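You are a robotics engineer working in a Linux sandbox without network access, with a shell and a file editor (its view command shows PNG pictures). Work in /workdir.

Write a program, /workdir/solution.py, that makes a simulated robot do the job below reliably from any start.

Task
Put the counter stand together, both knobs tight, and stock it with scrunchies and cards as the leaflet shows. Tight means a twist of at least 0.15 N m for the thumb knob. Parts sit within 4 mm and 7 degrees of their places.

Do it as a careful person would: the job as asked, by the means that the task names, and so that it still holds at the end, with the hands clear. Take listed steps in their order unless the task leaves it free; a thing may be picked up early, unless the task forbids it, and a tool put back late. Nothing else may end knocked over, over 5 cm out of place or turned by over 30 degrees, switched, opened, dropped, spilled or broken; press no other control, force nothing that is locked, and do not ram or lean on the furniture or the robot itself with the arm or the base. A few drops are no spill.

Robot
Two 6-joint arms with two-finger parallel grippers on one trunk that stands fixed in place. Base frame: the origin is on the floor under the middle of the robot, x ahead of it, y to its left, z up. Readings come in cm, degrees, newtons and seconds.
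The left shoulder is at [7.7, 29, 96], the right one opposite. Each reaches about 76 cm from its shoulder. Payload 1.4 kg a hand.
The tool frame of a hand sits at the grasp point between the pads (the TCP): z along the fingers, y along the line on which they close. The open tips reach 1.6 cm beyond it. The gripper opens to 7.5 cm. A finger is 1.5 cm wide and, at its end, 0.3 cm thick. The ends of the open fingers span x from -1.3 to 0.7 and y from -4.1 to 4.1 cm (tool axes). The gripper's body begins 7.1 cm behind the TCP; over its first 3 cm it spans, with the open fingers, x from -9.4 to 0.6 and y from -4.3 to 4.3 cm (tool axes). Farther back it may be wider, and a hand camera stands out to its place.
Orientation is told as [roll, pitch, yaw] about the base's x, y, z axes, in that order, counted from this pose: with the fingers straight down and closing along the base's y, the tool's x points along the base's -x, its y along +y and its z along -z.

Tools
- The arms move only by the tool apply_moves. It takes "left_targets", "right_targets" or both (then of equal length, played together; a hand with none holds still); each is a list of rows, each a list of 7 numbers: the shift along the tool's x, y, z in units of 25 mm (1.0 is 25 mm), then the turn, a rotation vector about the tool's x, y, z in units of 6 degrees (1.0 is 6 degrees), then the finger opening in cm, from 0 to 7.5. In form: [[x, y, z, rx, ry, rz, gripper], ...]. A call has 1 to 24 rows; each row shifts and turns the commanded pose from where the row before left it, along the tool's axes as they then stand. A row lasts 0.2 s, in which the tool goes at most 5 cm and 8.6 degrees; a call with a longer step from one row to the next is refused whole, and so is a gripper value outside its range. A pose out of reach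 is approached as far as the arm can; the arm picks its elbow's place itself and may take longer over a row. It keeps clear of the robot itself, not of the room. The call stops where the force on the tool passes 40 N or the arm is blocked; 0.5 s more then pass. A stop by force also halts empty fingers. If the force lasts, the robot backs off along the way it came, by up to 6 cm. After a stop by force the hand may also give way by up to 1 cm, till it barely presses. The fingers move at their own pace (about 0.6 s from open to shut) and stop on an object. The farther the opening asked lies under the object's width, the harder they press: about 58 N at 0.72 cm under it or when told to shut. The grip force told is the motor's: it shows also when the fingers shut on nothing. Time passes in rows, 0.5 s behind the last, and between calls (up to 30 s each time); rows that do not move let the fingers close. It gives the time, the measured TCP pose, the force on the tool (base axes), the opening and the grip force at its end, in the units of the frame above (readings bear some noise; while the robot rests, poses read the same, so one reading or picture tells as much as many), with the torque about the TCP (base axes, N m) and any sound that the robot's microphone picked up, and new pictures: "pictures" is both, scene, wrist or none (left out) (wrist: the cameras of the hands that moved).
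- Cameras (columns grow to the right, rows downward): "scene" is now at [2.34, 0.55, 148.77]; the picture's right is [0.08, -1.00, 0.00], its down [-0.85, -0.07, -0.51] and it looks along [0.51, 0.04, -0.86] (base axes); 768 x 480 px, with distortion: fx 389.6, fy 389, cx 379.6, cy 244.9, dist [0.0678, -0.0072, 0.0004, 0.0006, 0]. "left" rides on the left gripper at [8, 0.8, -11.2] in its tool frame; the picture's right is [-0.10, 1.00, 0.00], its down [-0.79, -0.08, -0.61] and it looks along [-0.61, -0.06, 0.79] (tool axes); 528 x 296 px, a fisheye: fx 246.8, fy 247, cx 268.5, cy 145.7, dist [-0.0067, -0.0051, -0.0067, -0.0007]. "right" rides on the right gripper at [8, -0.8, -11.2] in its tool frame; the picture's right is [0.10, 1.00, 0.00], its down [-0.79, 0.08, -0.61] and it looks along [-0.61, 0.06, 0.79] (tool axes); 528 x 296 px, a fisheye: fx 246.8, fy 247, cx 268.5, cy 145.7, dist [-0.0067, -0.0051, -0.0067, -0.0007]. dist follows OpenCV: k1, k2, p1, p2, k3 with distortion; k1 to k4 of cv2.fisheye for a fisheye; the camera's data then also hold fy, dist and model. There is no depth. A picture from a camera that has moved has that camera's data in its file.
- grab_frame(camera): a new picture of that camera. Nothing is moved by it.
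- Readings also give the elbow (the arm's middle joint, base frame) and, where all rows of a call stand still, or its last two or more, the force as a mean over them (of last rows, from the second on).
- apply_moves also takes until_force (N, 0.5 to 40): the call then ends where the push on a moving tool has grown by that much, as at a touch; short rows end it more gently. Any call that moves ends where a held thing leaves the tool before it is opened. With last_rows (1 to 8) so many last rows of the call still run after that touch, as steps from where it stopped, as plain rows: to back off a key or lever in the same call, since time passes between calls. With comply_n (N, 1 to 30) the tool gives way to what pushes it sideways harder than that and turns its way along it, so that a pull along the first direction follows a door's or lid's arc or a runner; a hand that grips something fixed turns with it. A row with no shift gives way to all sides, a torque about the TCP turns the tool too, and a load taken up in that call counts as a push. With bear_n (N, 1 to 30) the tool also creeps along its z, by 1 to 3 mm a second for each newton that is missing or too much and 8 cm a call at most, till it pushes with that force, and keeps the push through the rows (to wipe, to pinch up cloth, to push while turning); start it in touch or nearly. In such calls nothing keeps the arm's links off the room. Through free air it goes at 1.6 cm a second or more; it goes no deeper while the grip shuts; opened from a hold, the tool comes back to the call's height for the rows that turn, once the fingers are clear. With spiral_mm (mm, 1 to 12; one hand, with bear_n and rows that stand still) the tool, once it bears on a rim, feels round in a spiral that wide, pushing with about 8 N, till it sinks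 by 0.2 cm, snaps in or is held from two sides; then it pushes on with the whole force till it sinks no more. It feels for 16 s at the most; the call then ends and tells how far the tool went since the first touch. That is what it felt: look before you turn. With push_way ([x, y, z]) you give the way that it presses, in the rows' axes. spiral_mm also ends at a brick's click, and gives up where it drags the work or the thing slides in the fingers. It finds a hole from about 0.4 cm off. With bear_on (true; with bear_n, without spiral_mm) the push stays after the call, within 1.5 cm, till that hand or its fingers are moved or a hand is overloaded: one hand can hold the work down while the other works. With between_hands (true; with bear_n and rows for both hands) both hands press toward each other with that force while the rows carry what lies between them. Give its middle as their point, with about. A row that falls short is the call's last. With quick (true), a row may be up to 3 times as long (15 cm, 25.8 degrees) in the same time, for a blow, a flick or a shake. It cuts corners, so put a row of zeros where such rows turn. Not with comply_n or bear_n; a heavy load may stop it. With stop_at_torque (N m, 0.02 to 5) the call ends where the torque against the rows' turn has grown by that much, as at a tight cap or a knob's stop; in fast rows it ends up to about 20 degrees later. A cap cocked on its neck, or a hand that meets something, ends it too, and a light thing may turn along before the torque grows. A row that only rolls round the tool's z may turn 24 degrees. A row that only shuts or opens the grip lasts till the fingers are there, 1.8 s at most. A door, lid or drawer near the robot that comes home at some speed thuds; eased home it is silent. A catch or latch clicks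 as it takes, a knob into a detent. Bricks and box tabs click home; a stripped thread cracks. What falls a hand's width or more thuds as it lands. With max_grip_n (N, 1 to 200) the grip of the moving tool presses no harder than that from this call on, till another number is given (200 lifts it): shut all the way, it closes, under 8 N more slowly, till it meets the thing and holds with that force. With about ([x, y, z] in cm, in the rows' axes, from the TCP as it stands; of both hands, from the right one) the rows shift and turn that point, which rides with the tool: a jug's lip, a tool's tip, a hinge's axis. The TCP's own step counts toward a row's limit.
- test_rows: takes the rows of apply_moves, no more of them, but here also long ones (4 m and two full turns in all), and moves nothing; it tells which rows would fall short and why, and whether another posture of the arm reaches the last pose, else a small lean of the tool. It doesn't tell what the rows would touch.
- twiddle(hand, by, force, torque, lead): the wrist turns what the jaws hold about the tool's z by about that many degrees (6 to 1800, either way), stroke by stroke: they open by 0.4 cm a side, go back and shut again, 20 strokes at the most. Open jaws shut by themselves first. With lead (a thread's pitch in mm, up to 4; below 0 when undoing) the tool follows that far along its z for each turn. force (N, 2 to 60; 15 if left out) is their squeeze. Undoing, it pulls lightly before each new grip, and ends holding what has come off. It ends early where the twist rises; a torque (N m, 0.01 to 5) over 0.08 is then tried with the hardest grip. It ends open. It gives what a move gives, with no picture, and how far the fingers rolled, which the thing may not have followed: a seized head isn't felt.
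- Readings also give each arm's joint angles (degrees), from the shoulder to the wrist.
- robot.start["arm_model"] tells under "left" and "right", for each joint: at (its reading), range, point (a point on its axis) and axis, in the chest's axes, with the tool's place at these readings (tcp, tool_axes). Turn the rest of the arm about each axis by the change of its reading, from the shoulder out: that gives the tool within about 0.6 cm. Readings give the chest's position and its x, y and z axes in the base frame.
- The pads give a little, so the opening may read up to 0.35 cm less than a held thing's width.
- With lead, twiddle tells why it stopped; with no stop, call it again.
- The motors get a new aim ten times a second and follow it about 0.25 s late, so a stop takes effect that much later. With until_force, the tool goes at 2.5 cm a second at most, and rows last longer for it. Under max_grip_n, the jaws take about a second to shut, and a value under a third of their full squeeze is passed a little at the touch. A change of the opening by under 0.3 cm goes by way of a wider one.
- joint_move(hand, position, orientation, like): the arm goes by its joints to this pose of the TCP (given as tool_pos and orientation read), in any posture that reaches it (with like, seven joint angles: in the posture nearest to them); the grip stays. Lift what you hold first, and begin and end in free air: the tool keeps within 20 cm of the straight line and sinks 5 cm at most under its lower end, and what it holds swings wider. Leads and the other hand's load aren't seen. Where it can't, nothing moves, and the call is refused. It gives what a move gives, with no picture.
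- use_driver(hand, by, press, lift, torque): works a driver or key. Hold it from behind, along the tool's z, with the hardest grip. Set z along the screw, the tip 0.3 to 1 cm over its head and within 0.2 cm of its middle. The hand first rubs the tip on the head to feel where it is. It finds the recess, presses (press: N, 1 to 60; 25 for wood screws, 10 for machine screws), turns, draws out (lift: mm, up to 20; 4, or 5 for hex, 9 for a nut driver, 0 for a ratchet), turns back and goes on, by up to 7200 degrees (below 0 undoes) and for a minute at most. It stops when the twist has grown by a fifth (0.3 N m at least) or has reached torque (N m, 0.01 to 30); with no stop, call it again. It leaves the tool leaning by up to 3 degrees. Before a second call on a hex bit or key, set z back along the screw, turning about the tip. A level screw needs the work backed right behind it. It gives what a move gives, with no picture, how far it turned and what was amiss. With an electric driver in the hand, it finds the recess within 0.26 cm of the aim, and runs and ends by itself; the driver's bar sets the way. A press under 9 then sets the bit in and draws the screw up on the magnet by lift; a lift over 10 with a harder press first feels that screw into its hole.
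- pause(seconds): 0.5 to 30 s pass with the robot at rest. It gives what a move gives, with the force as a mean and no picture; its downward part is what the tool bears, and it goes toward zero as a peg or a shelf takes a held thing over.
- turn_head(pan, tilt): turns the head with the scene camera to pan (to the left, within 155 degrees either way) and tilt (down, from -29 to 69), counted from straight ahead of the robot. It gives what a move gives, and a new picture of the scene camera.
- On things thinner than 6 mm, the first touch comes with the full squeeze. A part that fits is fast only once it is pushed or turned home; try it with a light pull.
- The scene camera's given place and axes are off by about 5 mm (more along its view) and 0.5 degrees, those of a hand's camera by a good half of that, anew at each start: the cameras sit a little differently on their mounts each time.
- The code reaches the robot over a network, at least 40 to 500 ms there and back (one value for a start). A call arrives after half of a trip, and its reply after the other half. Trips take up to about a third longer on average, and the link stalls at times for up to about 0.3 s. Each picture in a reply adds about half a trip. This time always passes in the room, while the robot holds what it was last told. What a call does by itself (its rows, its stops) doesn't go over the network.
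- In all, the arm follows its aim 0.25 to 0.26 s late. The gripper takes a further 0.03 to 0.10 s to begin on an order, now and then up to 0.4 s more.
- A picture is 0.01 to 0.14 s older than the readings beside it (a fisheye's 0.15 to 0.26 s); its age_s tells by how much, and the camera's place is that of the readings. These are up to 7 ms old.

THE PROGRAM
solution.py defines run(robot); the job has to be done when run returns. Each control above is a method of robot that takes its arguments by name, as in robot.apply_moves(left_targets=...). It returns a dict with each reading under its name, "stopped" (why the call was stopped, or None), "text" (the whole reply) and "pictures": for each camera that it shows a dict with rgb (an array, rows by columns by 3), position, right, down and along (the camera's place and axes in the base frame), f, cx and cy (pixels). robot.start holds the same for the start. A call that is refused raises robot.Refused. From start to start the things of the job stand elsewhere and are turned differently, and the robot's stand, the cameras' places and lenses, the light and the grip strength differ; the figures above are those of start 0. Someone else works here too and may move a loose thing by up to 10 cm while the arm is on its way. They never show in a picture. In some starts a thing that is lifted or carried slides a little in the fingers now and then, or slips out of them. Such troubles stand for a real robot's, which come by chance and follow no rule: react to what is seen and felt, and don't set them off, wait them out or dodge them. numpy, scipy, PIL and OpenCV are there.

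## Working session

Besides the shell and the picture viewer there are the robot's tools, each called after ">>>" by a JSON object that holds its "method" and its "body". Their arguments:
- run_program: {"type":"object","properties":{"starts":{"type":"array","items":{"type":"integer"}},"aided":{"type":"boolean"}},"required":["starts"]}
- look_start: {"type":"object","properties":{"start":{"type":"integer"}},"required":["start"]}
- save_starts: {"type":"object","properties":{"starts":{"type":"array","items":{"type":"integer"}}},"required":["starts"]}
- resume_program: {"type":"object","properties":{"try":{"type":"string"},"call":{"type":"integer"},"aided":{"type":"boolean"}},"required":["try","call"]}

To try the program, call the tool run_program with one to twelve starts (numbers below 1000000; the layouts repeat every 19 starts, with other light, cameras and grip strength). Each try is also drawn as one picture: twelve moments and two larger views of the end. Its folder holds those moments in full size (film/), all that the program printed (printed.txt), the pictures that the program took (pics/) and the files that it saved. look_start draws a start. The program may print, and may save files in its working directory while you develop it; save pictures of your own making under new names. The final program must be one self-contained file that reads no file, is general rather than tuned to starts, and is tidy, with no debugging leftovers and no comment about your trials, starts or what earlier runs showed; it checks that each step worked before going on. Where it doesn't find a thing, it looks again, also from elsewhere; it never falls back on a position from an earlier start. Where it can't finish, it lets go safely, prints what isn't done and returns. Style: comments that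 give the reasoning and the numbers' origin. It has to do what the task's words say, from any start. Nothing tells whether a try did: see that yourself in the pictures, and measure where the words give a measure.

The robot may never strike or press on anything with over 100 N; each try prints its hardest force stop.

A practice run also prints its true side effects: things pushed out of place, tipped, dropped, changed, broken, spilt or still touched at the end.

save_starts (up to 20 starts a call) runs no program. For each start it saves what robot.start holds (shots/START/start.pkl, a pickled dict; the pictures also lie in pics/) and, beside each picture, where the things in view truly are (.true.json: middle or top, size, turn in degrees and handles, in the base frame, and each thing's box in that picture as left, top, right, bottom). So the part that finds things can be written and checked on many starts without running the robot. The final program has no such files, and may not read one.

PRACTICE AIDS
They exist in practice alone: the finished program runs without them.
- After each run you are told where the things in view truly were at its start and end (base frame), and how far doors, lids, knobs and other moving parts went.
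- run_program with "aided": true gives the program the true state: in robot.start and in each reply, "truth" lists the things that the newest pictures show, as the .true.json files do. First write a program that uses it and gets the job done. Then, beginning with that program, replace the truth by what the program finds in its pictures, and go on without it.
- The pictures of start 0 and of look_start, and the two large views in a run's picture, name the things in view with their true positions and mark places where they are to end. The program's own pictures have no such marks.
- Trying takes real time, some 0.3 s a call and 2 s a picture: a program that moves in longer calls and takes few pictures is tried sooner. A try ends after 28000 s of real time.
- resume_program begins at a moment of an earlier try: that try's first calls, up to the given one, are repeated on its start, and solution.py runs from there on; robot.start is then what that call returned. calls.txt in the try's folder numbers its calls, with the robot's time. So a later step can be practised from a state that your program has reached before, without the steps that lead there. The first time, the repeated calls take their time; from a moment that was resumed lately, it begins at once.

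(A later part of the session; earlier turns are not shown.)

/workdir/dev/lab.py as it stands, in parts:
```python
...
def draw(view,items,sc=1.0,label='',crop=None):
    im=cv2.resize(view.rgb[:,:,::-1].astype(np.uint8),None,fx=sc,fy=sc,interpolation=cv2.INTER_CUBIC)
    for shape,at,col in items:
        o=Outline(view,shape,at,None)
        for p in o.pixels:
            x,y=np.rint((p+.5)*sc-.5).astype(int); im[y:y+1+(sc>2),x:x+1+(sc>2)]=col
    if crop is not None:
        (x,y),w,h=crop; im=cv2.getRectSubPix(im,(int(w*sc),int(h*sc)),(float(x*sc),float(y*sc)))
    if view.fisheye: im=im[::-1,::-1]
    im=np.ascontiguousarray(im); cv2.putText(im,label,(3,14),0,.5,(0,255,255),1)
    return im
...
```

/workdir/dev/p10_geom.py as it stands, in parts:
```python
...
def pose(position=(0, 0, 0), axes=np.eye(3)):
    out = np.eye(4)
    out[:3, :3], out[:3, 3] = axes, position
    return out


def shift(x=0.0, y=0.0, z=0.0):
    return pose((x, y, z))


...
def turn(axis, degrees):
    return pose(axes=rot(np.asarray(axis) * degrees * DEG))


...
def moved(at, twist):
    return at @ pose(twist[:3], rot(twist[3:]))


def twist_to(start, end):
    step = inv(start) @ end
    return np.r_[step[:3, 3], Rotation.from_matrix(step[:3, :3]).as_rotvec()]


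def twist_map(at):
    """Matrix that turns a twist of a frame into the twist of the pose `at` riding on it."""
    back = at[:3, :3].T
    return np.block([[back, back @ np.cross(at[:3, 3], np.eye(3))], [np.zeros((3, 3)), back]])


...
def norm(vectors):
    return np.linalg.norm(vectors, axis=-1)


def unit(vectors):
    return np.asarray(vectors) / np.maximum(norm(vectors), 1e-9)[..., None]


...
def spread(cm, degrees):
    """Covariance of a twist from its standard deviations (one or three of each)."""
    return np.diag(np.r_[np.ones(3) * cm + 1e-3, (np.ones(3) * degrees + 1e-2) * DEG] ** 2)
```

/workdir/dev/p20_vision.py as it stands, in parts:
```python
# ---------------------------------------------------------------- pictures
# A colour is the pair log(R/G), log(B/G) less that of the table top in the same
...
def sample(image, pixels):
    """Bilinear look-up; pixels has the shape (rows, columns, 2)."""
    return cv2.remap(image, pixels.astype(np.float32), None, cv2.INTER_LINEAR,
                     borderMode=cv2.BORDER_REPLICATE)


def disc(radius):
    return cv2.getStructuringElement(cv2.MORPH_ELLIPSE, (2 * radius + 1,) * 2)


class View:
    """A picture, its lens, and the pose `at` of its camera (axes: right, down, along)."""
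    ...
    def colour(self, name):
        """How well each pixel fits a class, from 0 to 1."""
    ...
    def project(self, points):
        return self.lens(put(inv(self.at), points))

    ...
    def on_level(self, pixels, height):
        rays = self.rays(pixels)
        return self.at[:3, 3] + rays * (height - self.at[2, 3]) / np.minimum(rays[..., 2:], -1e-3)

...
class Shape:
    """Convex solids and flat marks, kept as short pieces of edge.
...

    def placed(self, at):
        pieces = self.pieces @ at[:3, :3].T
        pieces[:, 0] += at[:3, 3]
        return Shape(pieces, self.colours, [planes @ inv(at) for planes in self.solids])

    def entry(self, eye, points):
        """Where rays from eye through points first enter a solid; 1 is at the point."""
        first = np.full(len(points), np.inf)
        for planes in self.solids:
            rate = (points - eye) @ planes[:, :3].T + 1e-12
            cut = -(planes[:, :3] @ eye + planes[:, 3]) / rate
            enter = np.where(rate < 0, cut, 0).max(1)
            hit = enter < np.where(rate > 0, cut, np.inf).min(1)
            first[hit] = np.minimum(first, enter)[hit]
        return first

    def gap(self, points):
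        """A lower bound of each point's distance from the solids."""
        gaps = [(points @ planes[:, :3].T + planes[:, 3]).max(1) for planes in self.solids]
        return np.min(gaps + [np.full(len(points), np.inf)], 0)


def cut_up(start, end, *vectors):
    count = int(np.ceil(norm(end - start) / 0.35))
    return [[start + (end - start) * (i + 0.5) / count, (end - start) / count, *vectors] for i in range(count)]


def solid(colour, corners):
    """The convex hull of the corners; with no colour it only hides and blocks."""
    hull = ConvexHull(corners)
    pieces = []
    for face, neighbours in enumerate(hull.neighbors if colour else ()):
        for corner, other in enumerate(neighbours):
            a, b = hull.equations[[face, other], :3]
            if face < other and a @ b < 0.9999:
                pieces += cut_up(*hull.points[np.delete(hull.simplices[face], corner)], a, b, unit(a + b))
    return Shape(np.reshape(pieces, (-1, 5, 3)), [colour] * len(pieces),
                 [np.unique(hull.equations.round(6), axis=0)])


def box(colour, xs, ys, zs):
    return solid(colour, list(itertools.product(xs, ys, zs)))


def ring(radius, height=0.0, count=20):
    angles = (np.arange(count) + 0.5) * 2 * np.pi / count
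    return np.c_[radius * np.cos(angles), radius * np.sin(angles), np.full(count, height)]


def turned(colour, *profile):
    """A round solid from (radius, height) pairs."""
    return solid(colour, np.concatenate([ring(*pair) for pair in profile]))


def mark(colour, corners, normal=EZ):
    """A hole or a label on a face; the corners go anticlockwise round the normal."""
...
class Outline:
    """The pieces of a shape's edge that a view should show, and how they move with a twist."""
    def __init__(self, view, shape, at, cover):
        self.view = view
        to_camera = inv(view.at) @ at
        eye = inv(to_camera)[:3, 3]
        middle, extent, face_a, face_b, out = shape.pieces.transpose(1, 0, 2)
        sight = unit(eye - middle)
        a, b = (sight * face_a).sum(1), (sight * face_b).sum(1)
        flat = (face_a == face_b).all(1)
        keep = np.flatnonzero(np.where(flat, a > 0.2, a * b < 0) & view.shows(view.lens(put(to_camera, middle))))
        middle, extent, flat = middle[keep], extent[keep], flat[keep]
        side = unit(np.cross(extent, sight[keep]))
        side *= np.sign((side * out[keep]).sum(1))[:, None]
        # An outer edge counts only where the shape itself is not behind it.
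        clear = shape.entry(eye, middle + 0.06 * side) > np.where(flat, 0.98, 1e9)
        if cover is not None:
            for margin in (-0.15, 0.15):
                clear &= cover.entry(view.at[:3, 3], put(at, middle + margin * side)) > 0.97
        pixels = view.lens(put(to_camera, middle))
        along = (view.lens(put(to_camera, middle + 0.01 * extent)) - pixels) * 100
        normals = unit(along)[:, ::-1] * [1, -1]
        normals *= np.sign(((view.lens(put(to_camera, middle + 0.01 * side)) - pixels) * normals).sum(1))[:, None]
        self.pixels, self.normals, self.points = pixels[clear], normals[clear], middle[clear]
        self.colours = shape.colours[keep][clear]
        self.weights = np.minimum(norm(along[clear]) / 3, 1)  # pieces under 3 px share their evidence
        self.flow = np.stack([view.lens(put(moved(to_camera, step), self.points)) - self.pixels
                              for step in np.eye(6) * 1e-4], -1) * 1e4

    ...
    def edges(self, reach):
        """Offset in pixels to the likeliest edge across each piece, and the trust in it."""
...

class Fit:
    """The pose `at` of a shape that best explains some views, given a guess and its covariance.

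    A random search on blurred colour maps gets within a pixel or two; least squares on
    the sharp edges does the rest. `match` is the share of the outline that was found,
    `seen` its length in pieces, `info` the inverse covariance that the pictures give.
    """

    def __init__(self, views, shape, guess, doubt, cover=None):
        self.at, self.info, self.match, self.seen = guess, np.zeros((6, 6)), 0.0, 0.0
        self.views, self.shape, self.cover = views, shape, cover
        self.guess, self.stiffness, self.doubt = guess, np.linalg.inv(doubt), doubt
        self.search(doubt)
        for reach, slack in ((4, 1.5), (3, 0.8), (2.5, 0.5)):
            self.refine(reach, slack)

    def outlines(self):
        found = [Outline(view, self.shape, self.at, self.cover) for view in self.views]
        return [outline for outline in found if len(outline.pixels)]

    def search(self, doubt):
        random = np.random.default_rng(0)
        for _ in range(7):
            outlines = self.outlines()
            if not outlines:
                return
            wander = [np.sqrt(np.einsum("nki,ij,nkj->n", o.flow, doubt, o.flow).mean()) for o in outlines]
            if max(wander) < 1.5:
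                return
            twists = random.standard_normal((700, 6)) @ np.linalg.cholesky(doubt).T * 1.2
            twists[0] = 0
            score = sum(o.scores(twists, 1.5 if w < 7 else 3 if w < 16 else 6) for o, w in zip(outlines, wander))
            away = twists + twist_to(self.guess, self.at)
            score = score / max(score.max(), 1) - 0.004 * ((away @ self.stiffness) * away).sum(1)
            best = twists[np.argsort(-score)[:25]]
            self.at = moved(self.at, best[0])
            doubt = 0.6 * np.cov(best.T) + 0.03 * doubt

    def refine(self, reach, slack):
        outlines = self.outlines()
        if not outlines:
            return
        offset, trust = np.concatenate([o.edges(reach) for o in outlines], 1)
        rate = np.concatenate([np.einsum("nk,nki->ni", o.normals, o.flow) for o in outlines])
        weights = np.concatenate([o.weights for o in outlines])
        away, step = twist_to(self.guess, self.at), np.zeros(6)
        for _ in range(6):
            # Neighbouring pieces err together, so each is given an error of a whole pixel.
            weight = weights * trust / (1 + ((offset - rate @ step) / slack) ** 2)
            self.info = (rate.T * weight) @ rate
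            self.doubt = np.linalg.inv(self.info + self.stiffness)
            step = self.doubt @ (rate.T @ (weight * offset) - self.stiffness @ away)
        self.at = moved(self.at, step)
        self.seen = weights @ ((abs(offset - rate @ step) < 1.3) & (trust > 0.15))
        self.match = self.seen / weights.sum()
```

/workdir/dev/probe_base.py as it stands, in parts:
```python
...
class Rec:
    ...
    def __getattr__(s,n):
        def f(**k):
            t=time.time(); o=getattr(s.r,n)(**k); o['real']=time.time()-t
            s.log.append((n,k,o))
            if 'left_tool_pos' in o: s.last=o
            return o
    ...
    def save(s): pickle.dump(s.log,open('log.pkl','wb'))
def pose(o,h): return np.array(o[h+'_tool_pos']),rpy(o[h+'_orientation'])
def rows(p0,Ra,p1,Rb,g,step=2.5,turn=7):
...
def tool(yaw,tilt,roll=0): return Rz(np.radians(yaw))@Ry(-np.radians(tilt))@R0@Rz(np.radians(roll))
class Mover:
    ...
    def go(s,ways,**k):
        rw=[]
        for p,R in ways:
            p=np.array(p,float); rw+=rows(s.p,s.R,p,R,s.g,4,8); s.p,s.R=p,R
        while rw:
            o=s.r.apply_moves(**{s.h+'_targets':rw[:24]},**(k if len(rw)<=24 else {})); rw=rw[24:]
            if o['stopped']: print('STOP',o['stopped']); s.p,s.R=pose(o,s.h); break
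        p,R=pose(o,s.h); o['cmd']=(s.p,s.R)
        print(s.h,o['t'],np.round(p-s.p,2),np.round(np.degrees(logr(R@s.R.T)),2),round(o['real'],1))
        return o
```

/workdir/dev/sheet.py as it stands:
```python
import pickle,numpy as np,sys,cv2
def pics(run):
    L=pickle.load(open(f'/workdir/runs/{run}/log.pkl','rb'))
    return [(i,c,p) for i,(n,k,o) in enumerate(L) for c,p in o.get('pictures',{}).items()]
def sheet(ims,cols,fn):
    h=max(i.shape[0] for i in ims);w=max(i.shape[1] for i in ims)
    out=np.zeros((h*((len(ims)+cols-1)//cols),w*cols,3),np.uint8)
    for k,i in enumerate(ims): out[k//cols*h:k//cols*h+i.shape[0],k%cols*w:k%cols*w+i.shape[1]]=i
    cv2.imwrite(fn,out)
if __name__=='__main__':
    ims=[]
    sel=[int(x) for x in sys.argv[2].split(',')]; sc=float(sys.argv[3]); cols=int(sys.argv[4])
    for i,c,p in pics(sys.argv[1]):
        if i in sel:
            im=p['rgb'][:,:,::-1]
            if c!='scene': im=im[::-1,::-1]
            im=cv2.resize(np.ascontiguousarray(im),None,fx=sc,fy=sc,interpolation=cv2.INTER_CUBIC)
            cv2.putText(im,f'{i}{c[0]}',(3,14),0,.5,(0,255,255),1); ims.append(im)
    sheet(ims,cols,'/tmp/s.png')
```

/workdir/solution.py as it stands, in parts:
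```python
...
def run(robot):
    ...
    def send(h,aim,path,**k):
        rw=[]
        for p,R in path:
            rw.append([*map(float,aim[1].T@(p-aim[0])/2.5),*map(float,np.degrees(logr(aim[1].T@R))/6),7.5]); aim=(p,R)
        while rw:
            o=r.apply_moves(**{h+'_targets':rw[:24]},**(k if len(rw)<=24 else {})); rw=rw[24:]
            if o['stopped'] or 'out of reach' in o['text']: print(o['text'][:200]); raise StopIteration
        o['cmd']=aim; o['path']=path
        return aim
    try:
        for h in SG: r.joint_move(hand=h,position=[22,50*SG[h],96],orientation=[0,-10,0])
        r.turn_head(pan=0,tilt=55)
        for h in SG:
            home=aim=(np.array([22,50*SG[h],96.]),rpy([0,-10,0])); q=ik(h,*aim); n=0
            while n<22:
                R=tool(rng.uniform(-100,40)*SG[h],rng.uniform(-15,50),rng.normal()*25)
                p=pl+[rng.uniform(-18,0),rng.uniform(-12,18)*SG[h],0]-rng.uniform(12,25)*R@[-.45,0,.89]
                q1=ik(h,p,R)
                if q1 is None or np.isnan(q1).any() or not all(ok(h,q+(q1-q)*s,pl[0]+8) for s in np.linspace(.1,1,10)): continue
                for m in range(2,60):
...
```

```bash
cd /workdir/dev; cp p30_parts.py old_parts.py; python3 - <<'EOF'
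s=open('p20_vision.py').read()
a=s.index('    def placed(self, at):'); b=s.index('def cut_up')
s=s[:a]+'''    def placed(self, at):
        pieces = self.pieces @ at[:3, :3].T
        pieces[:, 0] += at[:3, 3]
        back = inv(at)
        return Shape(pieces, self.colours, [(planes @ back, put(at, corners)) for planes, corners in self.solids])

    def bulk(self, at=np.eye(4)):
        """The solids alone, placed."""
        return Shape(solids=self.solids).placed(at)

    def corners(self):
        return np.concatenate([corners for _, corners in self.solids])

    def near(self, points, margin):
        """The solids that come within a margin of the points' bounding box."""
        low, high = points.min(0) - margin, points.max(0) + margin
        return Shape(solids=[(planes, corners) for planes, corners in self.solids
                             if (corners.max(0) > low).all() and (corners.min(0) < high).all()])

    def entry(self, eye, points):
        """Where rays from eye through points first enter a solid; 1 is at the point."""
        first = np.full(len(points), np.inf)
        for planes, _ in self.solids:
            rate = planes[:, :3] @ (points - eye).T + 1e-12
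            cut = -(planes[:, :3] @ eye + planes[:, 3])[:, None] / rate
            enter = np.where(rate < 0, cut, 0).max(0)
            hit = (enter > 0) & (enter < np.where(rate > 0, cut, np.inf).min(0))
            first[hit] = np.minimum(first, enter)[hit]
        return first

    def gap(self, points):
        """A lower bound of each point's distance from the solids."""
        gaps = [(planes[:, :3] @ points.T + planes[:, 3:]).max(0) for planes, _ in self.solids]
        return np.min(gaps + [np.full(len(points), np.inf)], 0)


'''+s[b:]
s=s.replace("[np.unique(hull.equations.round(6), axis=0)])","[(np.unique(hull.equations.round(6), axis=0), hull.points[hull.vertices])])")
s=s.replace('''        if cover is not None:
            for margin in (-0.15, 0.15):
                clear &= cover.entry(view.at[:3, 3], put(at, middle + margin * side)) > 0.97
''','''        for margin in (-0.013, 0.013):  # three pixels either way
            beside = middle + margin * side * norm(eye - middle)[:, None]
            clear &= cover.entry(view.at[:3, 3], put(at, beside)) > 0.97
''')
a=s.index('class Fit:')
s=s[:a]+'''class Fit:
    """The pose `at` of a shape that best explains a view, given a guess and its covariance.

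    A random search on blurred colour maps gets within a pixel or two; least squares on
    the sharp edges does the rest. `due` is the length of outline that should show, in
    pieces, and `match` the share of it that was found. `rough` is how far, in cm, a true
    outline may stray from the shape's.
    """

    def __init__(self, view, shape, guess, doubt, cover, rough=0.0):
        self.view, self.shape, self.guess, self.stiffness = view, shape, guess, np.linalg.inv(doubt)
        self.cover = cover.near(np.vstack([put(guess, shape.corners()), view.at[:3, 3]]), 2)
        self.at, self.doubt, self.match, self.due = guess, doubt, 0.0, 0.0
        rough *= view.focal[0] / norm(guess[:3, 3] - view.at[:3, 3])
        self.search(doubt)
        for reach, slack in ((4, 1.5), (3, 0.8), (2.5, 0.5)):
            self.refine(reach + round(rough), slack + rough, 1 + rough)

    def search(self, doubt):
        random = np.random.default_rng(0)
        for _ in range(7):
            outline = Outline(self.view, self.shape, self.at, self.cover)
            if not len(outline.pixels):
                return
            wander = np.sqrt(((outline.flow @ doubt) * outline.flow).sum() / len(outline.pixels))
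            if wander < 1.5:
                return
            twists = random.standard_normal((600, 6)) @ np.linalg.cholesky(doubt).T * 1.2
            twists[0] = 0
            score = outline.scores(twists, 1.5 if wander < 7 else 3 if wander < 16 else 6)
            away = twists + twist_to(self.guess, self.at)
            score = score / max(score.max(), 1) - 0.004 * ((away @ self.stiffness) * away).sum(1)
            best = twists[np.argsort(-score)[:25]]
            self.at = moved(self.at, best[0])
            doubt = 0.6 * np.cov(best.T) + 0.03 * doubt

    def refine(self, reach, slack, error):
        """One round of matching edges. Neighbours err together, hence a whole pixel of error."""
        outline = Outline(self.view, self.shape, self.at, self.cover)
        if not len(outline.pixels):
            self.match = self.due = 0.0
            return
        offset, trust = outline.edges(reach)
        rate = np.einsum("nk,nki->ni", outline.normals, outline.flow)
        away, step = twist_to(self.guess, self.at), np.zeros(6)
        for _ in range(6):
            weight = outline.weights * trust / (1 + ((offset - rate @ step) / slack) ** 2) / error ** 2
            self.doubt = np.linalg.inv((rate.T * weight) @ rate + self.stiffness)
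            step = self.doubt @ (rate.T @ (weight * offset) - self.stiffness @ away)
        self.at = moved(self.at, step)
        self.due = outline.weights.sum()
        self.match = outline.weights @ ((abs(offset - rate @ step) < 1.3 * error) & (trust > 0.15)) / self.due


'''
open('p20_vision.py','w').write(s)
EOF
cat > p30_parts.py <<'EOF'
# ---------------------------------------------------------------- the kit
# Sizes are measured on pictures of the parts. A part's origin is the middle of its
# underside as it stands in the finished stand, x to the back, y to the left, z up.

TABLE = 74.0
PLINTH_TOP, SOCKET_DEPTH = 2.6, 2.0
UPRIGHT_LENGTH, STUD_TIP, POST_LENGTH = 14.8, 17.2, 8.8
RAIL_TOP, RIDGE_TOP, SLOT_FLOOR = 1.6, 2.7, 1.7
HOOK_TIP, HOOK_HEIGHT = -6.6, 0.8
CARD_HEIGHT, CARD_HOLE = 8.5, 6.45
SQUARE_SOCKET, ROUND_SOCKET = (2.8, 11.5), (-1.8, 17.6)  # those on the left; the right ones mirror them

# From the leaflet: which hook takes which card, and the scrunchies on the left (1) and
# the right (-1) post from the bottom up.
HOOKS = {"red": 7.8, "orange": 2.6, "green": -2.6, "blue": -7.8}
STACKS = {1: ("purple", "pink", "white"), -1: ("teal", "yellow", "white")}

# The rack that the cards come in; they lean back 3 degrees in their slots.
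CARD_SLOTS = [shift(x, y, 0.6) @ turn(EY, 3) for x in (-7.2, -0.6) for y in (-4.2, 4.2)]
HEADER_SLOT = shift(8.1, 0, 0.6) @ turn(EY, 3)


def rectangle(xs, ys, z=0.0):
    return [(xs[0], ys[0], z), (xs[1], ys[0], z), (xs[1], ys[1], z), (xs[0], ys[1], z)]


def plinth_shape(colour):
    shape = box(colour, (-5.5, 5.5), (-21, 21), (0, PLINTH_TOP))
    for side in (-1, 1):
        shape += mark("dark", ring(1.15, PLINTH_TOP, 4) + (SQUARE_SOCKET[0], side * SQUARE_SOCKET[1], 0))
        shape += mark("dark", ring(0.81, PLINTH_TOP) + (ROUND_SOCKET[0], side * ROUND_SOCKET[1], 0))
    return shape


def upright_shape(colour):
    return (box(colour, (-0.77, 0.77), (-0.77, 0.77), (0, UPRIGHT_LENGTH))
            + turned("any", (0.28, UPRIGHT_LENGTH), (0.28, STUD_TIP)))


def rail_shape(colour):
    shape = box(colour, (-1.19, 1.19), (-13.08, 13.08), (0, RAIL_TOP))
    shape += box(colour, (-0.6, 0.6), (-7.3, 7.3), (1, RIDGE_TOP))
    for side in (-1, 1):
        shape += mark("dark", ring(0.35, RAIL_TOP, 12) + (0, side * SQUARE_SOCKET[1], 0))
    for label, y in HOOKS.items():
        shape += mark(label, rectangle((-1.25, -0.78), (y - 1.39, y + 1.39), RAIL_TOP))
        shape += box(None, (HOOK_TIP, -1.2), (y - 0.2, y + 0.2), (HOOK_HEIGHT - 0.2, HOOK_HEIGHT + 0.2))
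    return shape


def card_shape(colour):
    print_on = shift(x=-0.1) @ turn(EY, -90)  # x of this frame runs up the card's front
    face = mark("any", ring(0.5) + (CARD_HOLE, 0, 0)) + mark("any", rectangle((0.3, 5.5), (-1.95, 1.95)))
    return box(colour, (-0.1, 0.1), (-2.2, 2.2), (0, CARD_HEIGHT)) + face.placed(print_on)


def rest(tip_over=0, lift=0.0):
    """A way to lie on the table: tipped over backwards by so many degrees."""
    return shift(z=lift) @ turn(EY, tip_over)


# For each kind: its shape from its colour, and its ways to lie.
KINDS = {
    "plinth": (plinth_shape, [rest()]),
    "rack": (lambda colour: box(colour, (-10.38, 10.38), (-7.95, 7.95), (0, 1.8)), [rest()]),
    "rail": (rail_shape, [rest()]),
    "upright": (upright_shape, [rest(90, 0.8)]),
    "post": (lambda colour: turned(colour, (0.79, 0), (0.79, 8.25), (0.5, 8.7)), [rest(), rest(90, 0.8)]),
    "scrunchie": (lambda colour: turned(colour, (2.2, 0), (2.7, 0.45), (2.7, 0.95), (2.2, 1.4)), [rest()]),
    "knob": (lambda colour: turned(colour, (1.21, 0.1), (1.21, 1.8)), [rest(), rest(90, 1.2)]),
    "header": (lambda colour: box(colour, (-0.1, 0.1), (-7, 7), (0, 6)), [rest(90, 0.1)]),
    "card": (card_shape, [rest(90, 0.2)]),
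}


EOF
cat > p40_world.py <<'EOF'
# ---------------------------------------------------------------- what is where
# One Kalman filter holds the poses of all things together with the errors of the arms
# and cameras. Every outline that is fitted in any picture improves them all, so the
# arms calibrate themselves, and two cameras on one part give its pose in depth too.

class Filter:
    def __init__(self):
        self.nodes = []
        self.doubt = np.zeros((240, 240))

    def enrol(self, node, doubt):
        """Gives a node six places in the state, and returns them."""
        slot = slice(6 * len(self.nodes), 6 * len(self.nodes) + 6)
        self.nodes.append((node, slot))
        self.doubt[slot, slot] = doubt
        return slot

    def observe(self, view, node, shape, cover, rough=0.0):
        """Fits the node's shape in the view and, if it is there, learns from that."""
        view.at, guess = view.camera.at, node.at
        rates = node.rates() - twist_map(inv(view.at) @ guess) @ view.camera.rates()
        # Blur and shading shift a whole outline by some tenths of a millimetre.
        size = norm(np.ptp(shape.corners(), axis=0))
        bias = 0.001 * norm(guess[:3, 3] - view.at[:3, 3]) + rough / 3
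        doubt = rates @ self.doubt @ rates.T + spread(bias, 1.5 * bias / size / DEG)
        fit = Fit(view, shape, guess, doubt, cover, rough)
        away = twist_to(guess, fit.at)
        fit.surprise = away @ fit.stiffness @ away
        fit.good = fit.due > 5 and fit.match > 0.5 and fit.surprise < 30
        if fit.good:
            gain = self.doubt @ rates.T @ fit.stiffness
            self.doubt -= gain @ (doubt - fit.doubt) @ gain.T
            self.doubt = (self.doubt + self.doubt.T) / 2
            for each, slot in self.nodes:
                each.nudge(gain[slot] @ away)
            view.at = view.camera.at
        return fit


class Node:
    """A frame of uncertain pose `local` on a parent frame, or in the room."""

    def __init__(self, belief, parent, local, doubt):
        self.belief, self.parent, self.local = belief, parent, local
        self.slot = belief.enrol(self, doubt)

    @property
    def at(self):
        return self.parent.at @ self.local if self.parent else self.local

    def rates(self):
        """The frame's twist for a unit change of each number of the state."""
        out = twist_map(self.local) @ self.parent.rates() if self.parent else np.zeros((6, len(self.belief.doubt)))
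        out[:, self.slot] += np.eye(6)
        return out

    def nudge(self, twist):
        self.local = moved(self.local, twist)

    def loosen(self, doubt, keep=1.0):
        self.belief.doubt[self.slot] *= keep
        self.belief.doubt[:, self.slot] *= keep
        self.belief.doubt[self.slot, self.slot] += doubt

    def attach(self, parent, local, doubt):
        self.parent, self.local = parent, local
        self.loosen(doubt, keep=0.0)


class Numbers:
    """Six plain unknowns of the filter."""

    def __init__(self, belief, values, deviations):
        self.values = np.array(values, float)
        self.slot = belief.enrol(self, np.diag(np.square(deviations)))

    def nudge(self, change):
        self.values += change


def level_spread(at, cm, degrees, up=0.02, tilt=0.1):
    """Covariance for a pose that may slide and turn on a level surface."""
    axes = twist_map(pose(axes=at[:3, :3]))
    return axes @ spread((cm, cm, up), (tilt, tilt, degrees)) @ axes.T


class Thing(Node):
    """A part. Its state is "lost", "loose" (on the table or in the rack), "held" or "home"."""

    def __init__(self, belief, kind, colour):
        super().__init__(belief, None, np.eye(4), spread(0, 0))
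        self.kind, self.colour, self.state = kind, colour, "lost"
        self.shape, self.rests = KINDS[kind][0](colour), KINDS[kind][1]
        self.middle = self.shape.solids[0][1].min(0) + np.ptp(self.shape.solids[0][1], axis=0) / 2
        self.rough = 0.2 if kind == "scrunchie" else 0.0
        self.round = kind in ("post", "scrunchie", "knob")
        skin = np.r_[self.shape.corners(), self.shape.pieces[:, 0]]
        self.skin = skin[np.unique(np.rint(skin / 1.5), axis=0, return_index=True)[1]]

    def __str__(self):
        return f"{self.colour} {self.kind}"

    @property
    def centre(self):
        return put(self.at, self.middle)

    def sliding(self, at, cm, degrees, up=0.02, tilt=0.1):
        """level_spread about the thing's middle; a round thing's spin does not matter."""
        back = twist_map(shift(*-self.middle))
        doubt = back @ level_spread(at, cm, degrees, up, tilt) @ back.T
        if self.round:
            doubt[5] = doubt[:, 5] = 0
        return doubt + spread(0, 0)


class Plan:
    """A view laid flat on the table, CELL cm to a cell, to search for things from scratch."""

    CELL = 0.4
    GRID = np.dstack(np.meshgrid(np.arange(12, 92, CELL), np.arange(-76, 86, CELL)))

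    def __init__(self, view, cover):
        self.view, self.cover = view, cover
        self.unknown = view.hidden.copy()
        coarse = np.dstack(np.meshgrid(*(np.arange(0.5, n, 2) for n in view.hidden.shape[::-1])))
        eye = view.at[:3, 3]
        ground = view.on_level(coarse, TABLE + 0.3)
        covered = np.zeros(coarse.shape[:2], np.uint8)
        rays = unit(ground - eye)
        for planes, corners in cover.solids:
            towards = unit(corners.mean(0) - eye)
            near = rays @ towards >= (unit(corners - eye) @ towards).min()
            covered[near] |= Shape(solids=[(planes, corners)]).entry(eye, ground[near]) < 1
        self.unknown |= cv2.dilate(cv2.resize(covered, self.unknown.shape[::-1]), disc(1))
        self.levels = {}

    def flat(self, image, height):
        if height not in self.levels:
            self.levels[height] = self.view.project(np.insert(self.GRID, 2, TABLE + height, 2))
        return sample(np.where(self.unknown, np.float32(0.35), image), self.levels[height])

    def candidates(self, thing, lying, count):
        """Poses at which the thing's footprint is of its colour and the rim round it is not."""
        corners = put(lying, thing.shape.solids[0][1])
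        middle, top = put(lying, thing.middle) * (1, 1, 0), corners[:, 2].max()
        # What shows the colour at all heights of the thing is its footprint, free of parallax.
        image = self.view.colour(thing.colour)
        if thing.kind in ("rack", "card"):
            image = (image + 1 - self.view.colour("table")) / 2
        heights = (0.4, 0.6) if thing.rough else (0.1, 0.5, 0.85)
        print_ = np.min([self.flat(image, round(top * part, 1)) for part in heights], 0)
        radius = int(norm((corners - middle)[:, :2]).max() / self.CELL) + 5
        yaws = [0] if thing.round and lying[2, 2] > 0.5 else range(-90, 90, 5)
        scores = []
        for yaw in yaws:
            outline = put(turn(EZ, yaw), corners - middle)[:, :2] / self.CELL + radius
            inner = np.zeros((2 * radius + 1,) * 2, np.float32)
            cv2.fillConvexPoly(inner, cv2.convexHull(np.rint(outline * 16).astype(np.int32)), 1, shift=4)
            rim = cv2.dilate(inner, disc(3)) - cv2.dilate(inner, disc(1))
            if thing.rough:  # a ring: its hole counts as rim
                cv2.circle(inner, (radius, radius), 3, 0, -1)
                cv2.circle(rim, (radius, radius), 2, 4, -1)
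            inner = cv2.GaussianBlur(inner, (3, 3), 0) ** 4
            scores.append(cv2.filter2D(print_, -1, inner / inner.sum() - rim / rim.sum()))
        best = np.max(scores, 0)
        for _ in range(count):
            cell = np.unravel_index(best.argmax(), best.shape)
            if best[cell] < 0.33:
                return
            yaw = yaws[np.argmax([score[cell] for score in scores])]
            for flip in (0,) if len(yaws) == 1 or thing.kind == "rack" else (0, 180):
                yield best[cell], shift(*self.GRID[cell], TABLE) @ turn(EZ, yaw + flip) @ shift(*-middle) @ lying
            best[norm(self.GRID - self.GRID[cell]) < 3] = 0

    def find(self, thing):
        """The best fit of the thing anywhere on the table, or None."""
        found = []
        for lying in thing.rests:
            for score, guess in self.candidates(thing, lying, 3):
                fit = Fit(self.view, thing.shape, guess, thing.sliding(guess, 0.5, 2), self.cover, thing.rough)
                if fit.match > 0.5 and fit.due > 5:
                    found.append((score + fit.match + 0.3 * end_evidence(self.view, thing, fit.at), fit))
        return max(found, key=lambda pair: pair[0])[1] if found else None


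def end_evidence(view, thing, at):
    """How much the marks that tell a thing's ends apart speak for this pose, from 0 to 1."""
    def look(image, points):
        return sample(image, view.project(put(at, points))[None])[0]

    if thing.kind == "upright":  # the stud is darker than what lies beside it
        light = look(view.light, [(0, y, z) for y in (0, -0.9, 0.9) for z in (15.9, 16.3, 16.7)])
        return np.clip((light[3:].mean() - light[:3].mean()) / 0.3, 0, 1)
    if thing.kind == "rail":
        return np.mean([look(view.colour(label), [(-1.1, y + dy, RAIL_TOP) for dy in (-0.6, 0, 0.6)]).max()
                        for label, y in HOOKS.items()])
    if thing.kind == "plinth":
        return look(view.colour("dark"), [(x, side * y, PLINTH_TOP) for x, y in (SQUARE_SOCKET, ROUND_SOCKET)
                                          for side in (-1, 1)]).mean()
    return 0.0


def largest_patch(mask):
    _, labels, stats, _ = cv2.connectedComponentsWithStats(mask.astype(np.uint8))
    return labels == 1 + stats[1:, 4].argmax() if len(stats) > 1 else labels > 0


def find_table(view):
    """The table top's lowest and highest x and y."""
    green = cv2.morphologyEx((view.colour("table") > 0.7).astype(np.uint8), cv2.MORPH_OPEN, disc(2))
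    points = view.on_level(np.argwhere(largest_patch(green))[::3, ::-1], TABLE)[:, :2]
    return np.percentile(points, [0.3, 99.7], axis=0)


def find_leaflet(view, table):
    """A solid round the leaflet: the widest pale patch on the table, leaning back from its foot."""
    plan = Plan(view, Shape())
    pale = (view.light > view.table_light - 0.1) & (norm(view.chroma - np.float32((0.21, 0.06))) < 0.11)
    pale = cv2.morphologyEx((plan.flat(pale.astype(np.float32), 0) > 0.5).astype(np.uint8), cv2.MORPH_CLOSE, disc(2))
    pale[((plan.GRID < table[0] + 2) | (plan.GRID > table[1] - 2)).any(2)] = 0
    points = plan.GRID[largest_patch(pale)]
    foot = cv2.convexHull(points[points[:, 0] < points[:, 0].min() + 12].astype(np.float32))[:, 0]
    foot = cv2.approxPolyDP(foot, 0.5, True)[:, 0]
    # It is 28 cm high and leans back by more than 12 cm.
    return solid(None, [(x + back, y, TABLE + up) for x, y in foot for back, up in ((0, 0), (12, 28), (20, 0))])


EOF
cat > p50_arm.py <<'EOF'
# ---------------------------------------------------------------- the arms
# The chain of robot.start["arm_model"], brought to a posture with the upper arm upright
# and the rest level: each joint's place on the link before it, and its axis.
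LINKS = (((0, 0, 0), 2), ((2, 0, 0), 1), ((0, 0, 26.4), 1), ((24.5, 0, 6), 1), ((7.4, 0, 0), 2), ((0, 0, 0), 0))
FLANGE = shift(16.63, 0, -4.4) @ turn(EY, 90)
LIMITS = np.array([[-120, -60, -88, -88, -88, -118], [120, 118, 76, 88, 88, 118]]) * DEG
MASSES = ((1, 1.3, (0, 0, 13)), (2, 1.0, (12, 0, 5)), (3, 0.45, (6, 0, 4)), (5, 1.1, (6, 0, -0.3)))  # link, kg, where
FRICTION = np.array([0.18, 0.65, 0.55, 0.4, 0.4, 0.42]) * DEG  # how far each joint trails its command
WIDE = 7.5

# One finger with its pad in the plane y = 0, fitted to its outline in the hand cameras.
WAIST = [(0.4, 0, -0.37), (0.4, 0.66, -0.37), (-2.07, 0, -0.37), (-2.07, 0.4, -0.37)]
FINGER = [WAIST + [(0.4, 0, 1.55), (0.4, 0.3, 1.55), (-0.7, 0, 1.55), (-0.7, 0.1, 1.55)],
          WAIST + [(0.4, 0.3, -4.07), (0.4, 2.35, -4.07), (-4.55, 0.1, -4.07), (-4.55, 1.5, -4.07)]]
KNUCKLE = [(x, y, z) for x, z in ((0.6, -3.8), (-4.6, -3.8), (0.6, -7.2), (-9.4, -7.2), (-9.4, -5.8)) for y in (0, 2.9)]
FINGERS = {side: sum((solid("black", np.multiply(part, (1, side, 1))) for part in FINGER),
                     solid(None, np.multiply(KNUCKLE, (1, side, 1)))) for side in (-1, 1)}
PALM = (box(None, (-9.4, 0.8), (-4.6, 4.6), (-10, -5.9)) + box(None, (-7.6, -1.2), (-3.2, 3.2), (-20, -10))
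        + box(None, (-1, 9.8), (-2, 2), (-13.3, -10.2)))
LIMBS = {1: box(None, (-4.5, 4.5), (-5, 5), (-11, 31)), 2: box(None, (-4, 28), (-4.5, 4.5), (0, 10)),
         3: box(None, (-3.5, 11), (-4.5, 4.5), (-3.5, 9))}
DECK = box(None, (-8, 17.2), (-44, 44), (79.5, 84.6)) + box(None, (-6, 6), (-7, 7), (84, 155))

# The same as balls (x, y, z, radius), to keep the moving arm clear of things.
FINGER_BALLS = np.array([(-0.15, 0.15, 1.15, 0.42), (-0.15, 0.3, 0.2, 0.55), (-1.1, 0.25, 0.1, 0.5),
                         (-0.4, 0.65, -1.4, 0.8), (-2.1, 0.55, -1.5, 0.7), (-0.7, 1.2, -3.4, 1.2),
                         (-3.1, 1.0, -3.5, 1.1)] + [(x, 1.4, -6, 1.4) for x in (-0.7, -3.2, -5.7, -8.1)])
PALM_BALLS = np.array([(x, y, -8.3, 1.5) for x in (-0.7, -4.4, -8.1) for y in (-3, 0, 3)]
                      + [(-4.4, 0, -11.5, 3.2), (-4.4, 0, -16.6, 3.6), (8.3, -0.6, -11.7, 1.6),
                         (8.3, 0.6, -11.7, 1.6), (5, 0, -11.9, 1.3), (2, 0, -12, 1.3)])
LIMB_BALLS = {2: np.array([(0, 0, 0, 5.5), (8, 0, 6, 4), (16, 0, 6, 4), (24.5, 0, 6, 4.5)]),
              3: np.array([(7.4, 0, 5.5, 3.8), (3.5, 0, 3, 3.5)])}


class Trouble(Exception):
    """A step did not go as planned; whoever catches this looks again and starts it over."""


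def tool_axes(yaw, tilt=0.0, roll=0.0):
    """Fingers down, then swung `tilt` away from the camera's side, which faces heading `yaw`."""
    return turn(EZ, yaw) @ turn(EY, 180 - tilt) @ turn(EZ, roll)


def between(start, end, count):
    """Poses along a straight line, without the first."""
    twist = twist_to(start, end)
    return np.array([moved(start, twist * (i + 1) / count) for i in range(count)])


class Linkage:
    """An arm's kinematics and their errors: each joint has an offset and sags under its load."""

    def __init__(self, belief, sign):
        self.belief, self.base = belief, shift(6, 30 * sign, 96)
        self.offsets = Numbers(belief, np.zeros(6), np.array([0.6, 0.9, 0.9, 2, 1.6, 1.6]) * DEG)
        self.sag = Numbers(belief, np.array([0, 0, 0, 0.5, 0.2, 0]) * DEG,
                           np.array([0.01, 0.06, 0.1, 0.5, 0.4, 0.01]) * DEG)
        self.read = np.zeros(6)

    def frames(self, joints):
        """Poses of the six links and the tool, for one posture or an array of them."""
        out, at = [], self.base
        for (offset, axis), value in zip(LINKS, np.moveaxis(joints, -1, 0)):
            step = np.tile(pose(offset), np.shape(value) + (1, 1))
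            a, b = (axis + 1) % 3, (axis + 2) % 3
            step[..., a, a] = step[..., b, b] = np.cos(value)
            step[..., b, a], step[..., a, b] = np.sin(value), -np.sin(value)
            at = at @ step
            out.append(at)
        return out + [at @ FLANGE]

    def solve(self, tools):
        """Joint angles for tool poses, elbow up; NaN where out of reach."""
        wrist = inv(self.base) @ tools @ inv(FLANGE)
        x, y, z = np.moveaxis(wrist[..., :3, 3], -1, 0)
        swing = np.arctan2(y, x)
        cos, sin = np.cos(swing)[..., None], np.sin(swing)[..., None]
        outward, sideways = cos * wrist[..., 0, :] + sin * wrist[..., 1, :], cos * wrist[..., 1, :] - sin * wrist[..., 0, :]
        pitch = np.arctan2(-wrist[..., 2, 0], outward[..., 0])
        out, up = np.hypot(x, y) - 2 - 7.4 * np.cos(pitch), z + 7.4 * np.sin(pitch)
        upper, fore, span = 26.4, np.hypot(24.5, 6), np.hypot(out, up)
        span = np.where((span > 8) & (span < upper + fore - 0.35), span, np.nan)
        shoulder = np.arctan2(out, up) - np.arccos((upper ** 2 + span ** 2 - fore ** 2) / (2 * upper * span))
        slope = np.arctan2(upper * np.cos(shoulder) - up, out - upper * np.sin(shoulder)) + np.arctan2(6, 24.5)
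        return np.stack([swing, shoulder, slope - shoulder, pitch - slope, np.arcsin(np.clip(sideways[..., 0], -1, 1)),
                         np.arctan2(-sideways[..., 2], sideways[..., 1])], -1)

    def loads(self, joints):
        """Gravity's torque on each joint, N m."""
        frames = self.frames(joints)
        out = np.zeros(np.shape(joints))
        for link, mass, where in MASSES:
            place = frames[link] @ np.r_[where, 1]
            for j in range(1, link + 1):
                lever, axis = place - frames[j][..., 3], frames[j][..., LINKS[j][1]]
                out[..., j] += 0.098 * mass * (lever[..., 0] * axis[..., 1] - lever[..., 1] * axis[..., 0])
        return out

    def error(self, joints):
        return self.offsets.values + self.sag.values * self.loads(joints)

    @property
    def at(self):
        return self.frames(self.read + self.error(self.read))[-1]

    def rates(self):
        frames = self.frames(self.read + self.error(self.read))
        motion = np.transpose([twist_map(inv(frame) @ frames[-1])[:, 3 + axis] for frame, (_, axis) in zip(frames, LINKS)])
        out = np.zeros((6, len(self.belief.doubt)))
        out[:, self.offsets.slot], out[:, self.sag.slot] = motion, motion * self.loads(self.read)
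        return out


class Arm:
    """Moves one hand. Poses are where the fingers truly are; joints are as the motors read them."""

    def __init__(self, rig, side):
        self.rig, self.side, self.sign = rig, side, 1 if side == "left" else -1
        self.linkage = Linkage(rig.belief, self.sign)
        self.mount = Node(rig.belief, self.linkage, np.eye(4), spread(0.4, 0.4))
        self.tool = Node(rig.belief, self.mount, np.eye(4), self.PLAY)
        self.load = None
        self.note(rig.robot.start)
        self.aim, self.opening = self.reading, self.width
        self.goal, self.lead = self.linkage.read, np.zeros(6)
        self.aim_known = False
        self.camera = Node(rig.belief, self.tool, inv(self.reading) @ rig.picture(side).at, spread(0.28, 0.28))

    PLAY = spread(0.07, 0.18)  # what the calibration leaves unexplained from posture to posture

    def note(self, reply):
        """Takes in the readings of a reply."""
        if self.side + "_tool_pos" not in reply:
            return
        axes = Rotation.from_euler("xyz", reply[self.side + "_orientation"], degrees=True).as_matrix()
        self.reading = pose(reply[self.side + "_tool_pos"], axes) @ tool_axes(0)
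        self.width = reply[self.side + "_gripper_width"]
        self.force = np.array(reply.get(self.side + "_mean force", reply[self.side + "_contact_force"]))
        self.torque = np.array(reply[self.side + "_ft_torque"])
        told = np.delete(reply[self.side + "_joint angles"], 2) - np.array([0, 0, 90, 0, 90, 0])
        told = told * [-self.sign, 1, 1, 1, self.sign, -self.sign] * DEG
        finer = self.linkage.solve(self.reading)  # the pose is told with more digits than the joints
        read = finer if abs(finer - told).max() < 0.5 * DEG else told
        keep = np.exp(-abs(read - self.linkage.read).sum() / (30 * DEG))
        self.linkage.read = read
        self.tool.local = moved(np.eye(4), keep * twist_to(np.eye(4), self.tool.local))
        self.tool.loosen((1 - keep ** 2) * self.PLAY, keep)

    @property
    def at(self):
        return self.tool.at

    def joints_for(self, tools):
        joints = self.linkage.solve(tools @ inv(self.mount.local @ self.tool.local))
        return joints - self.linkage.error(joints)

    def leeway(self, joints):
        """Degrees to the nearest joint limit; negative if out of reach."""
        return np.nan_to_num(np.minimum(joints - LIMITS[0], LIMITS[1] - joints).min(-1) / DEG, nan=-99)

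    def fingers(self):
        return sum((FINGERS[side].placed(shift(y=side * self.width / 2)) for side in (-1, 1)), PALM)

    def body(self):
        frames = self.linkage.frames(self.linkage.read)
        return sum((limb.bulk(frames[link]) for link, limb in LIMBS.items()), self.fingers().bulk(self.at))

    def clearance(self, joints, obstacles, opening, load=None):
        """The least gap of hand, forearm and the points of a load, for each of some postures."""
        frames = self.linkage.frames(joints + self.linkage.error(joints))
        hand = [PALM_BALLS] + [(FINGER_BALLS + (0, opening / 2, 0, 0)) * (1, side, 1, 1) for side in (-1, 1)]
        if load is not None:
            hand.append(np.c_[load, np.zeros(len(load))])
        groups = [(frames[-1] @ self.mount.local, np.concatenate(hand))]
        groups += [(frames[link], balls) for link, balls in LIMB_BALLS.items()]
        points = np.concatenate([balls[:, :3] @ at[:, :3, :3].transpose(0, 2, 1) + at[:, None, :3, 3]
                                 for at, balls in groups], 1).reshape(-1, 3)
        gaps = np.minimum(obstacles.near(points, 8).gap(points), points[:, 2] - TABLE)
        gaps = np.minimum(gaps, np.maximum(norm(points[:, :2] - self.linkage.base[:2, 3]) - 8, points[:, 2] - 102))
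        return (gaps.reshape(len(joints), -1) - np.concatenate([balls[:, 3] for _, balls in groups])).min(1)

    def send(self, aims, **options):
        """Plays commanded poses as rows. Returns the last reply."""
        rows = []
        for aim in aims:
            twist = twist_to(self.aim, aim)
            count = int(max(norm(twist[:3]) / 4.8, norm(twist[3:]) / (8.3 * DEG))) + 1
            for step in between(self.aim, aim, count):
                twist, self.aim = twist_to(self.aim, step), step
                rows.append([*(twist[:3] / 2.5).round(5).tolist(), *(twist[3:] / (6 * DEG)).round(5).tolist(),
                             float(self.opening)])
        for first in range(0, len(rows), 24):
            reply = self.rig.call("apply_moves", **{self.side + "_targets": rows[first:first + 24]}, **options)
            cut_short = reply["stopped"] or "out of reach" in reply["text"]
            if cut_short or "bear_n" in options or "comply_n" in options:
                # The robot has moved its command itself; the reading is the best guess of it.
                self.aim, self.aim_known = self.reading, False
                self.goal, self.lead = self.linkage.read, np.zeros(6)
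            if cut_short:
                break
        return reply

    def follow(self, postures, **options):
        """Goes through postures, leading each joint by the friction that holds it back."""
        aims = []
        for joints in postures:
            self.lead = np.clip(self.lead + 3 * (joints - self.goal), -FRICTION, FRICTION)
            self.goal = joints
            aims.append(self.linkage.frames(np.clip(joints + self.lead, LIMITS[0] + 0.01, LIMITS[1] - 0.01))[-1])
        return self.send(aims, **options)

    def line(self, target, step=1.2, **options):
        """Moves the tool straight to a pose, `step` cm a row."""
        twist = twist_to(self.at, target)
        count = int(max(norm(twist[:3]), norm(twist[3:]) / (4 * DEG)) / step) + 1
        postures = self.joints_for(between(self.at, target, count))
        if self.leeway(postures).min() < -1:
            raise Trouble(f"the {self.side} arm does not reach")
        # Whatever keeps the joints off their goal now will mostly still do so nearby.
        return self.follow(postures + np.clip(self.goal - self.linkage.read, -1.2 * DEG, 1.2 * DEG), **options)

    def settle(self, target, within=0.08, about=np.zeros(3), tries=4):
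        """Repeats small moves until a point in the tool's axes is where the target has it."""
        for _ in range(tries):
            if norm(put(self.at, about) - put(target, about)) < within and norm(twist_to(self.at, target)[3:]) < 0.12 * within:
                break
            self.line(target)

    def grip(self, opening, **options):
        self.opening = opening
        return self.send([self.aim], **options)

    def take_aim(self):
        """Rows are steps from a command that is never told; a joint move sets it outright."""
        if not self.aim_known:
            angles = Rotation.from_matrix((self.reading @ inv(tool_axes(0)))[:3, :3]).as_euler("xyz", degrees=True)
            aim, goal = self.reading, self.linkage.read
            try:
                reply = self.rig.call("joint_move", hand=self.side, position=aim[:3, 3].tolist(), orientation=angles.tolist())
            except self.rig.robot.Refused:
                return
            self.aim, self.goal, self.lead, self.aim_known = aim, goal, np.zeros(6), not reply["stopped"]

    def carried(self):
        return put(self.load.local, self.load.skin) if self.load else None

    def route(self, goal, obstacles):
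        """Corner postures of a free way: straight if possible, else arched, else by chance."""
        start, load, opening = self.linkage.read, self.carried(), max(self.width, self.opening)
        ends = np.minimum(self.clearance(np.array([start, goal]), obstacles, opening, load) - 0.15, 1.8)
        tools = self.linkage.frames(np.array([start, goal]))[-1]

        def free(a, b):
            joints = np.linspace(a, b, int(abs(b - a) @ (50, 50, 40, 25, 20, 12) / 2) + 2)
            # 1.8 cm of room, or near either end as much as there is
            need = np.min([ends[i] + abs(joints - end).sum(1) * 4 for i, end in enumerate((start, goal))], 0)
            return (self.clearance(joints, obstacles, opening, load) >= np.minimum(need, 1.8)).all()

        if free(start, goal):
            return [goal]
        random = np.random.default_rng(1)
        trees = [[start]], [[goal]]
        for attempt in range(400):
            end = attempt % 2
            if attempt < 80:
                jog = random.normal(size=3) * (attempt // 8) * (0.6, 0.6, 0) + (0, 0, 3 + attempt % 8 * 2.5)
                corner, way = self.linkage.solve(pose(jog) @ tools[end]), trees[end][0]
            else:
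                way = trees[end][random.integers(len(trees[end]))]
                corner = way[-1] + random.normal(size=6) * 20 * DEG
            corner = np.clip(corner, LIMITS[0] + 3 * DEG, LIMITS[1] - 3 * DEG)
            if np.isnan(corner).any() or not free(way[-1], corner):
                continue
            trees[end].append(way + [corner])
            for other in sorted(trees[1 - end], key=lambda other: len(other) + abs(other[-1] - corner).sum())[:3]:
                if free(corner, other[-1]):
                    corners = way + [corner] + other[::-1]
                    return (corners[::-1] if end else corners)[1:]
        raise Trouble(f"no free way for the {self.side} arm")

    def travel(self, target):
        """Goes to a pose round whatever is in the way."""
        goal = self.joints_for(target)
        if self.leeway(goal) < 0:
            raise Trouble(f"the {self.side} arm does not reach")
        self.take_aim()
        postures = [self.linkage.read]
        for corner in self.route(goal, self.rig.obstacles(self)):
            fine = np.linspace(postures[-1], corner, 13)
            tools = self.linkage.frames(fine)[-1]
            steps = np.array([twist_to(a, b) for a, b in zip(tools, tools[1:])])
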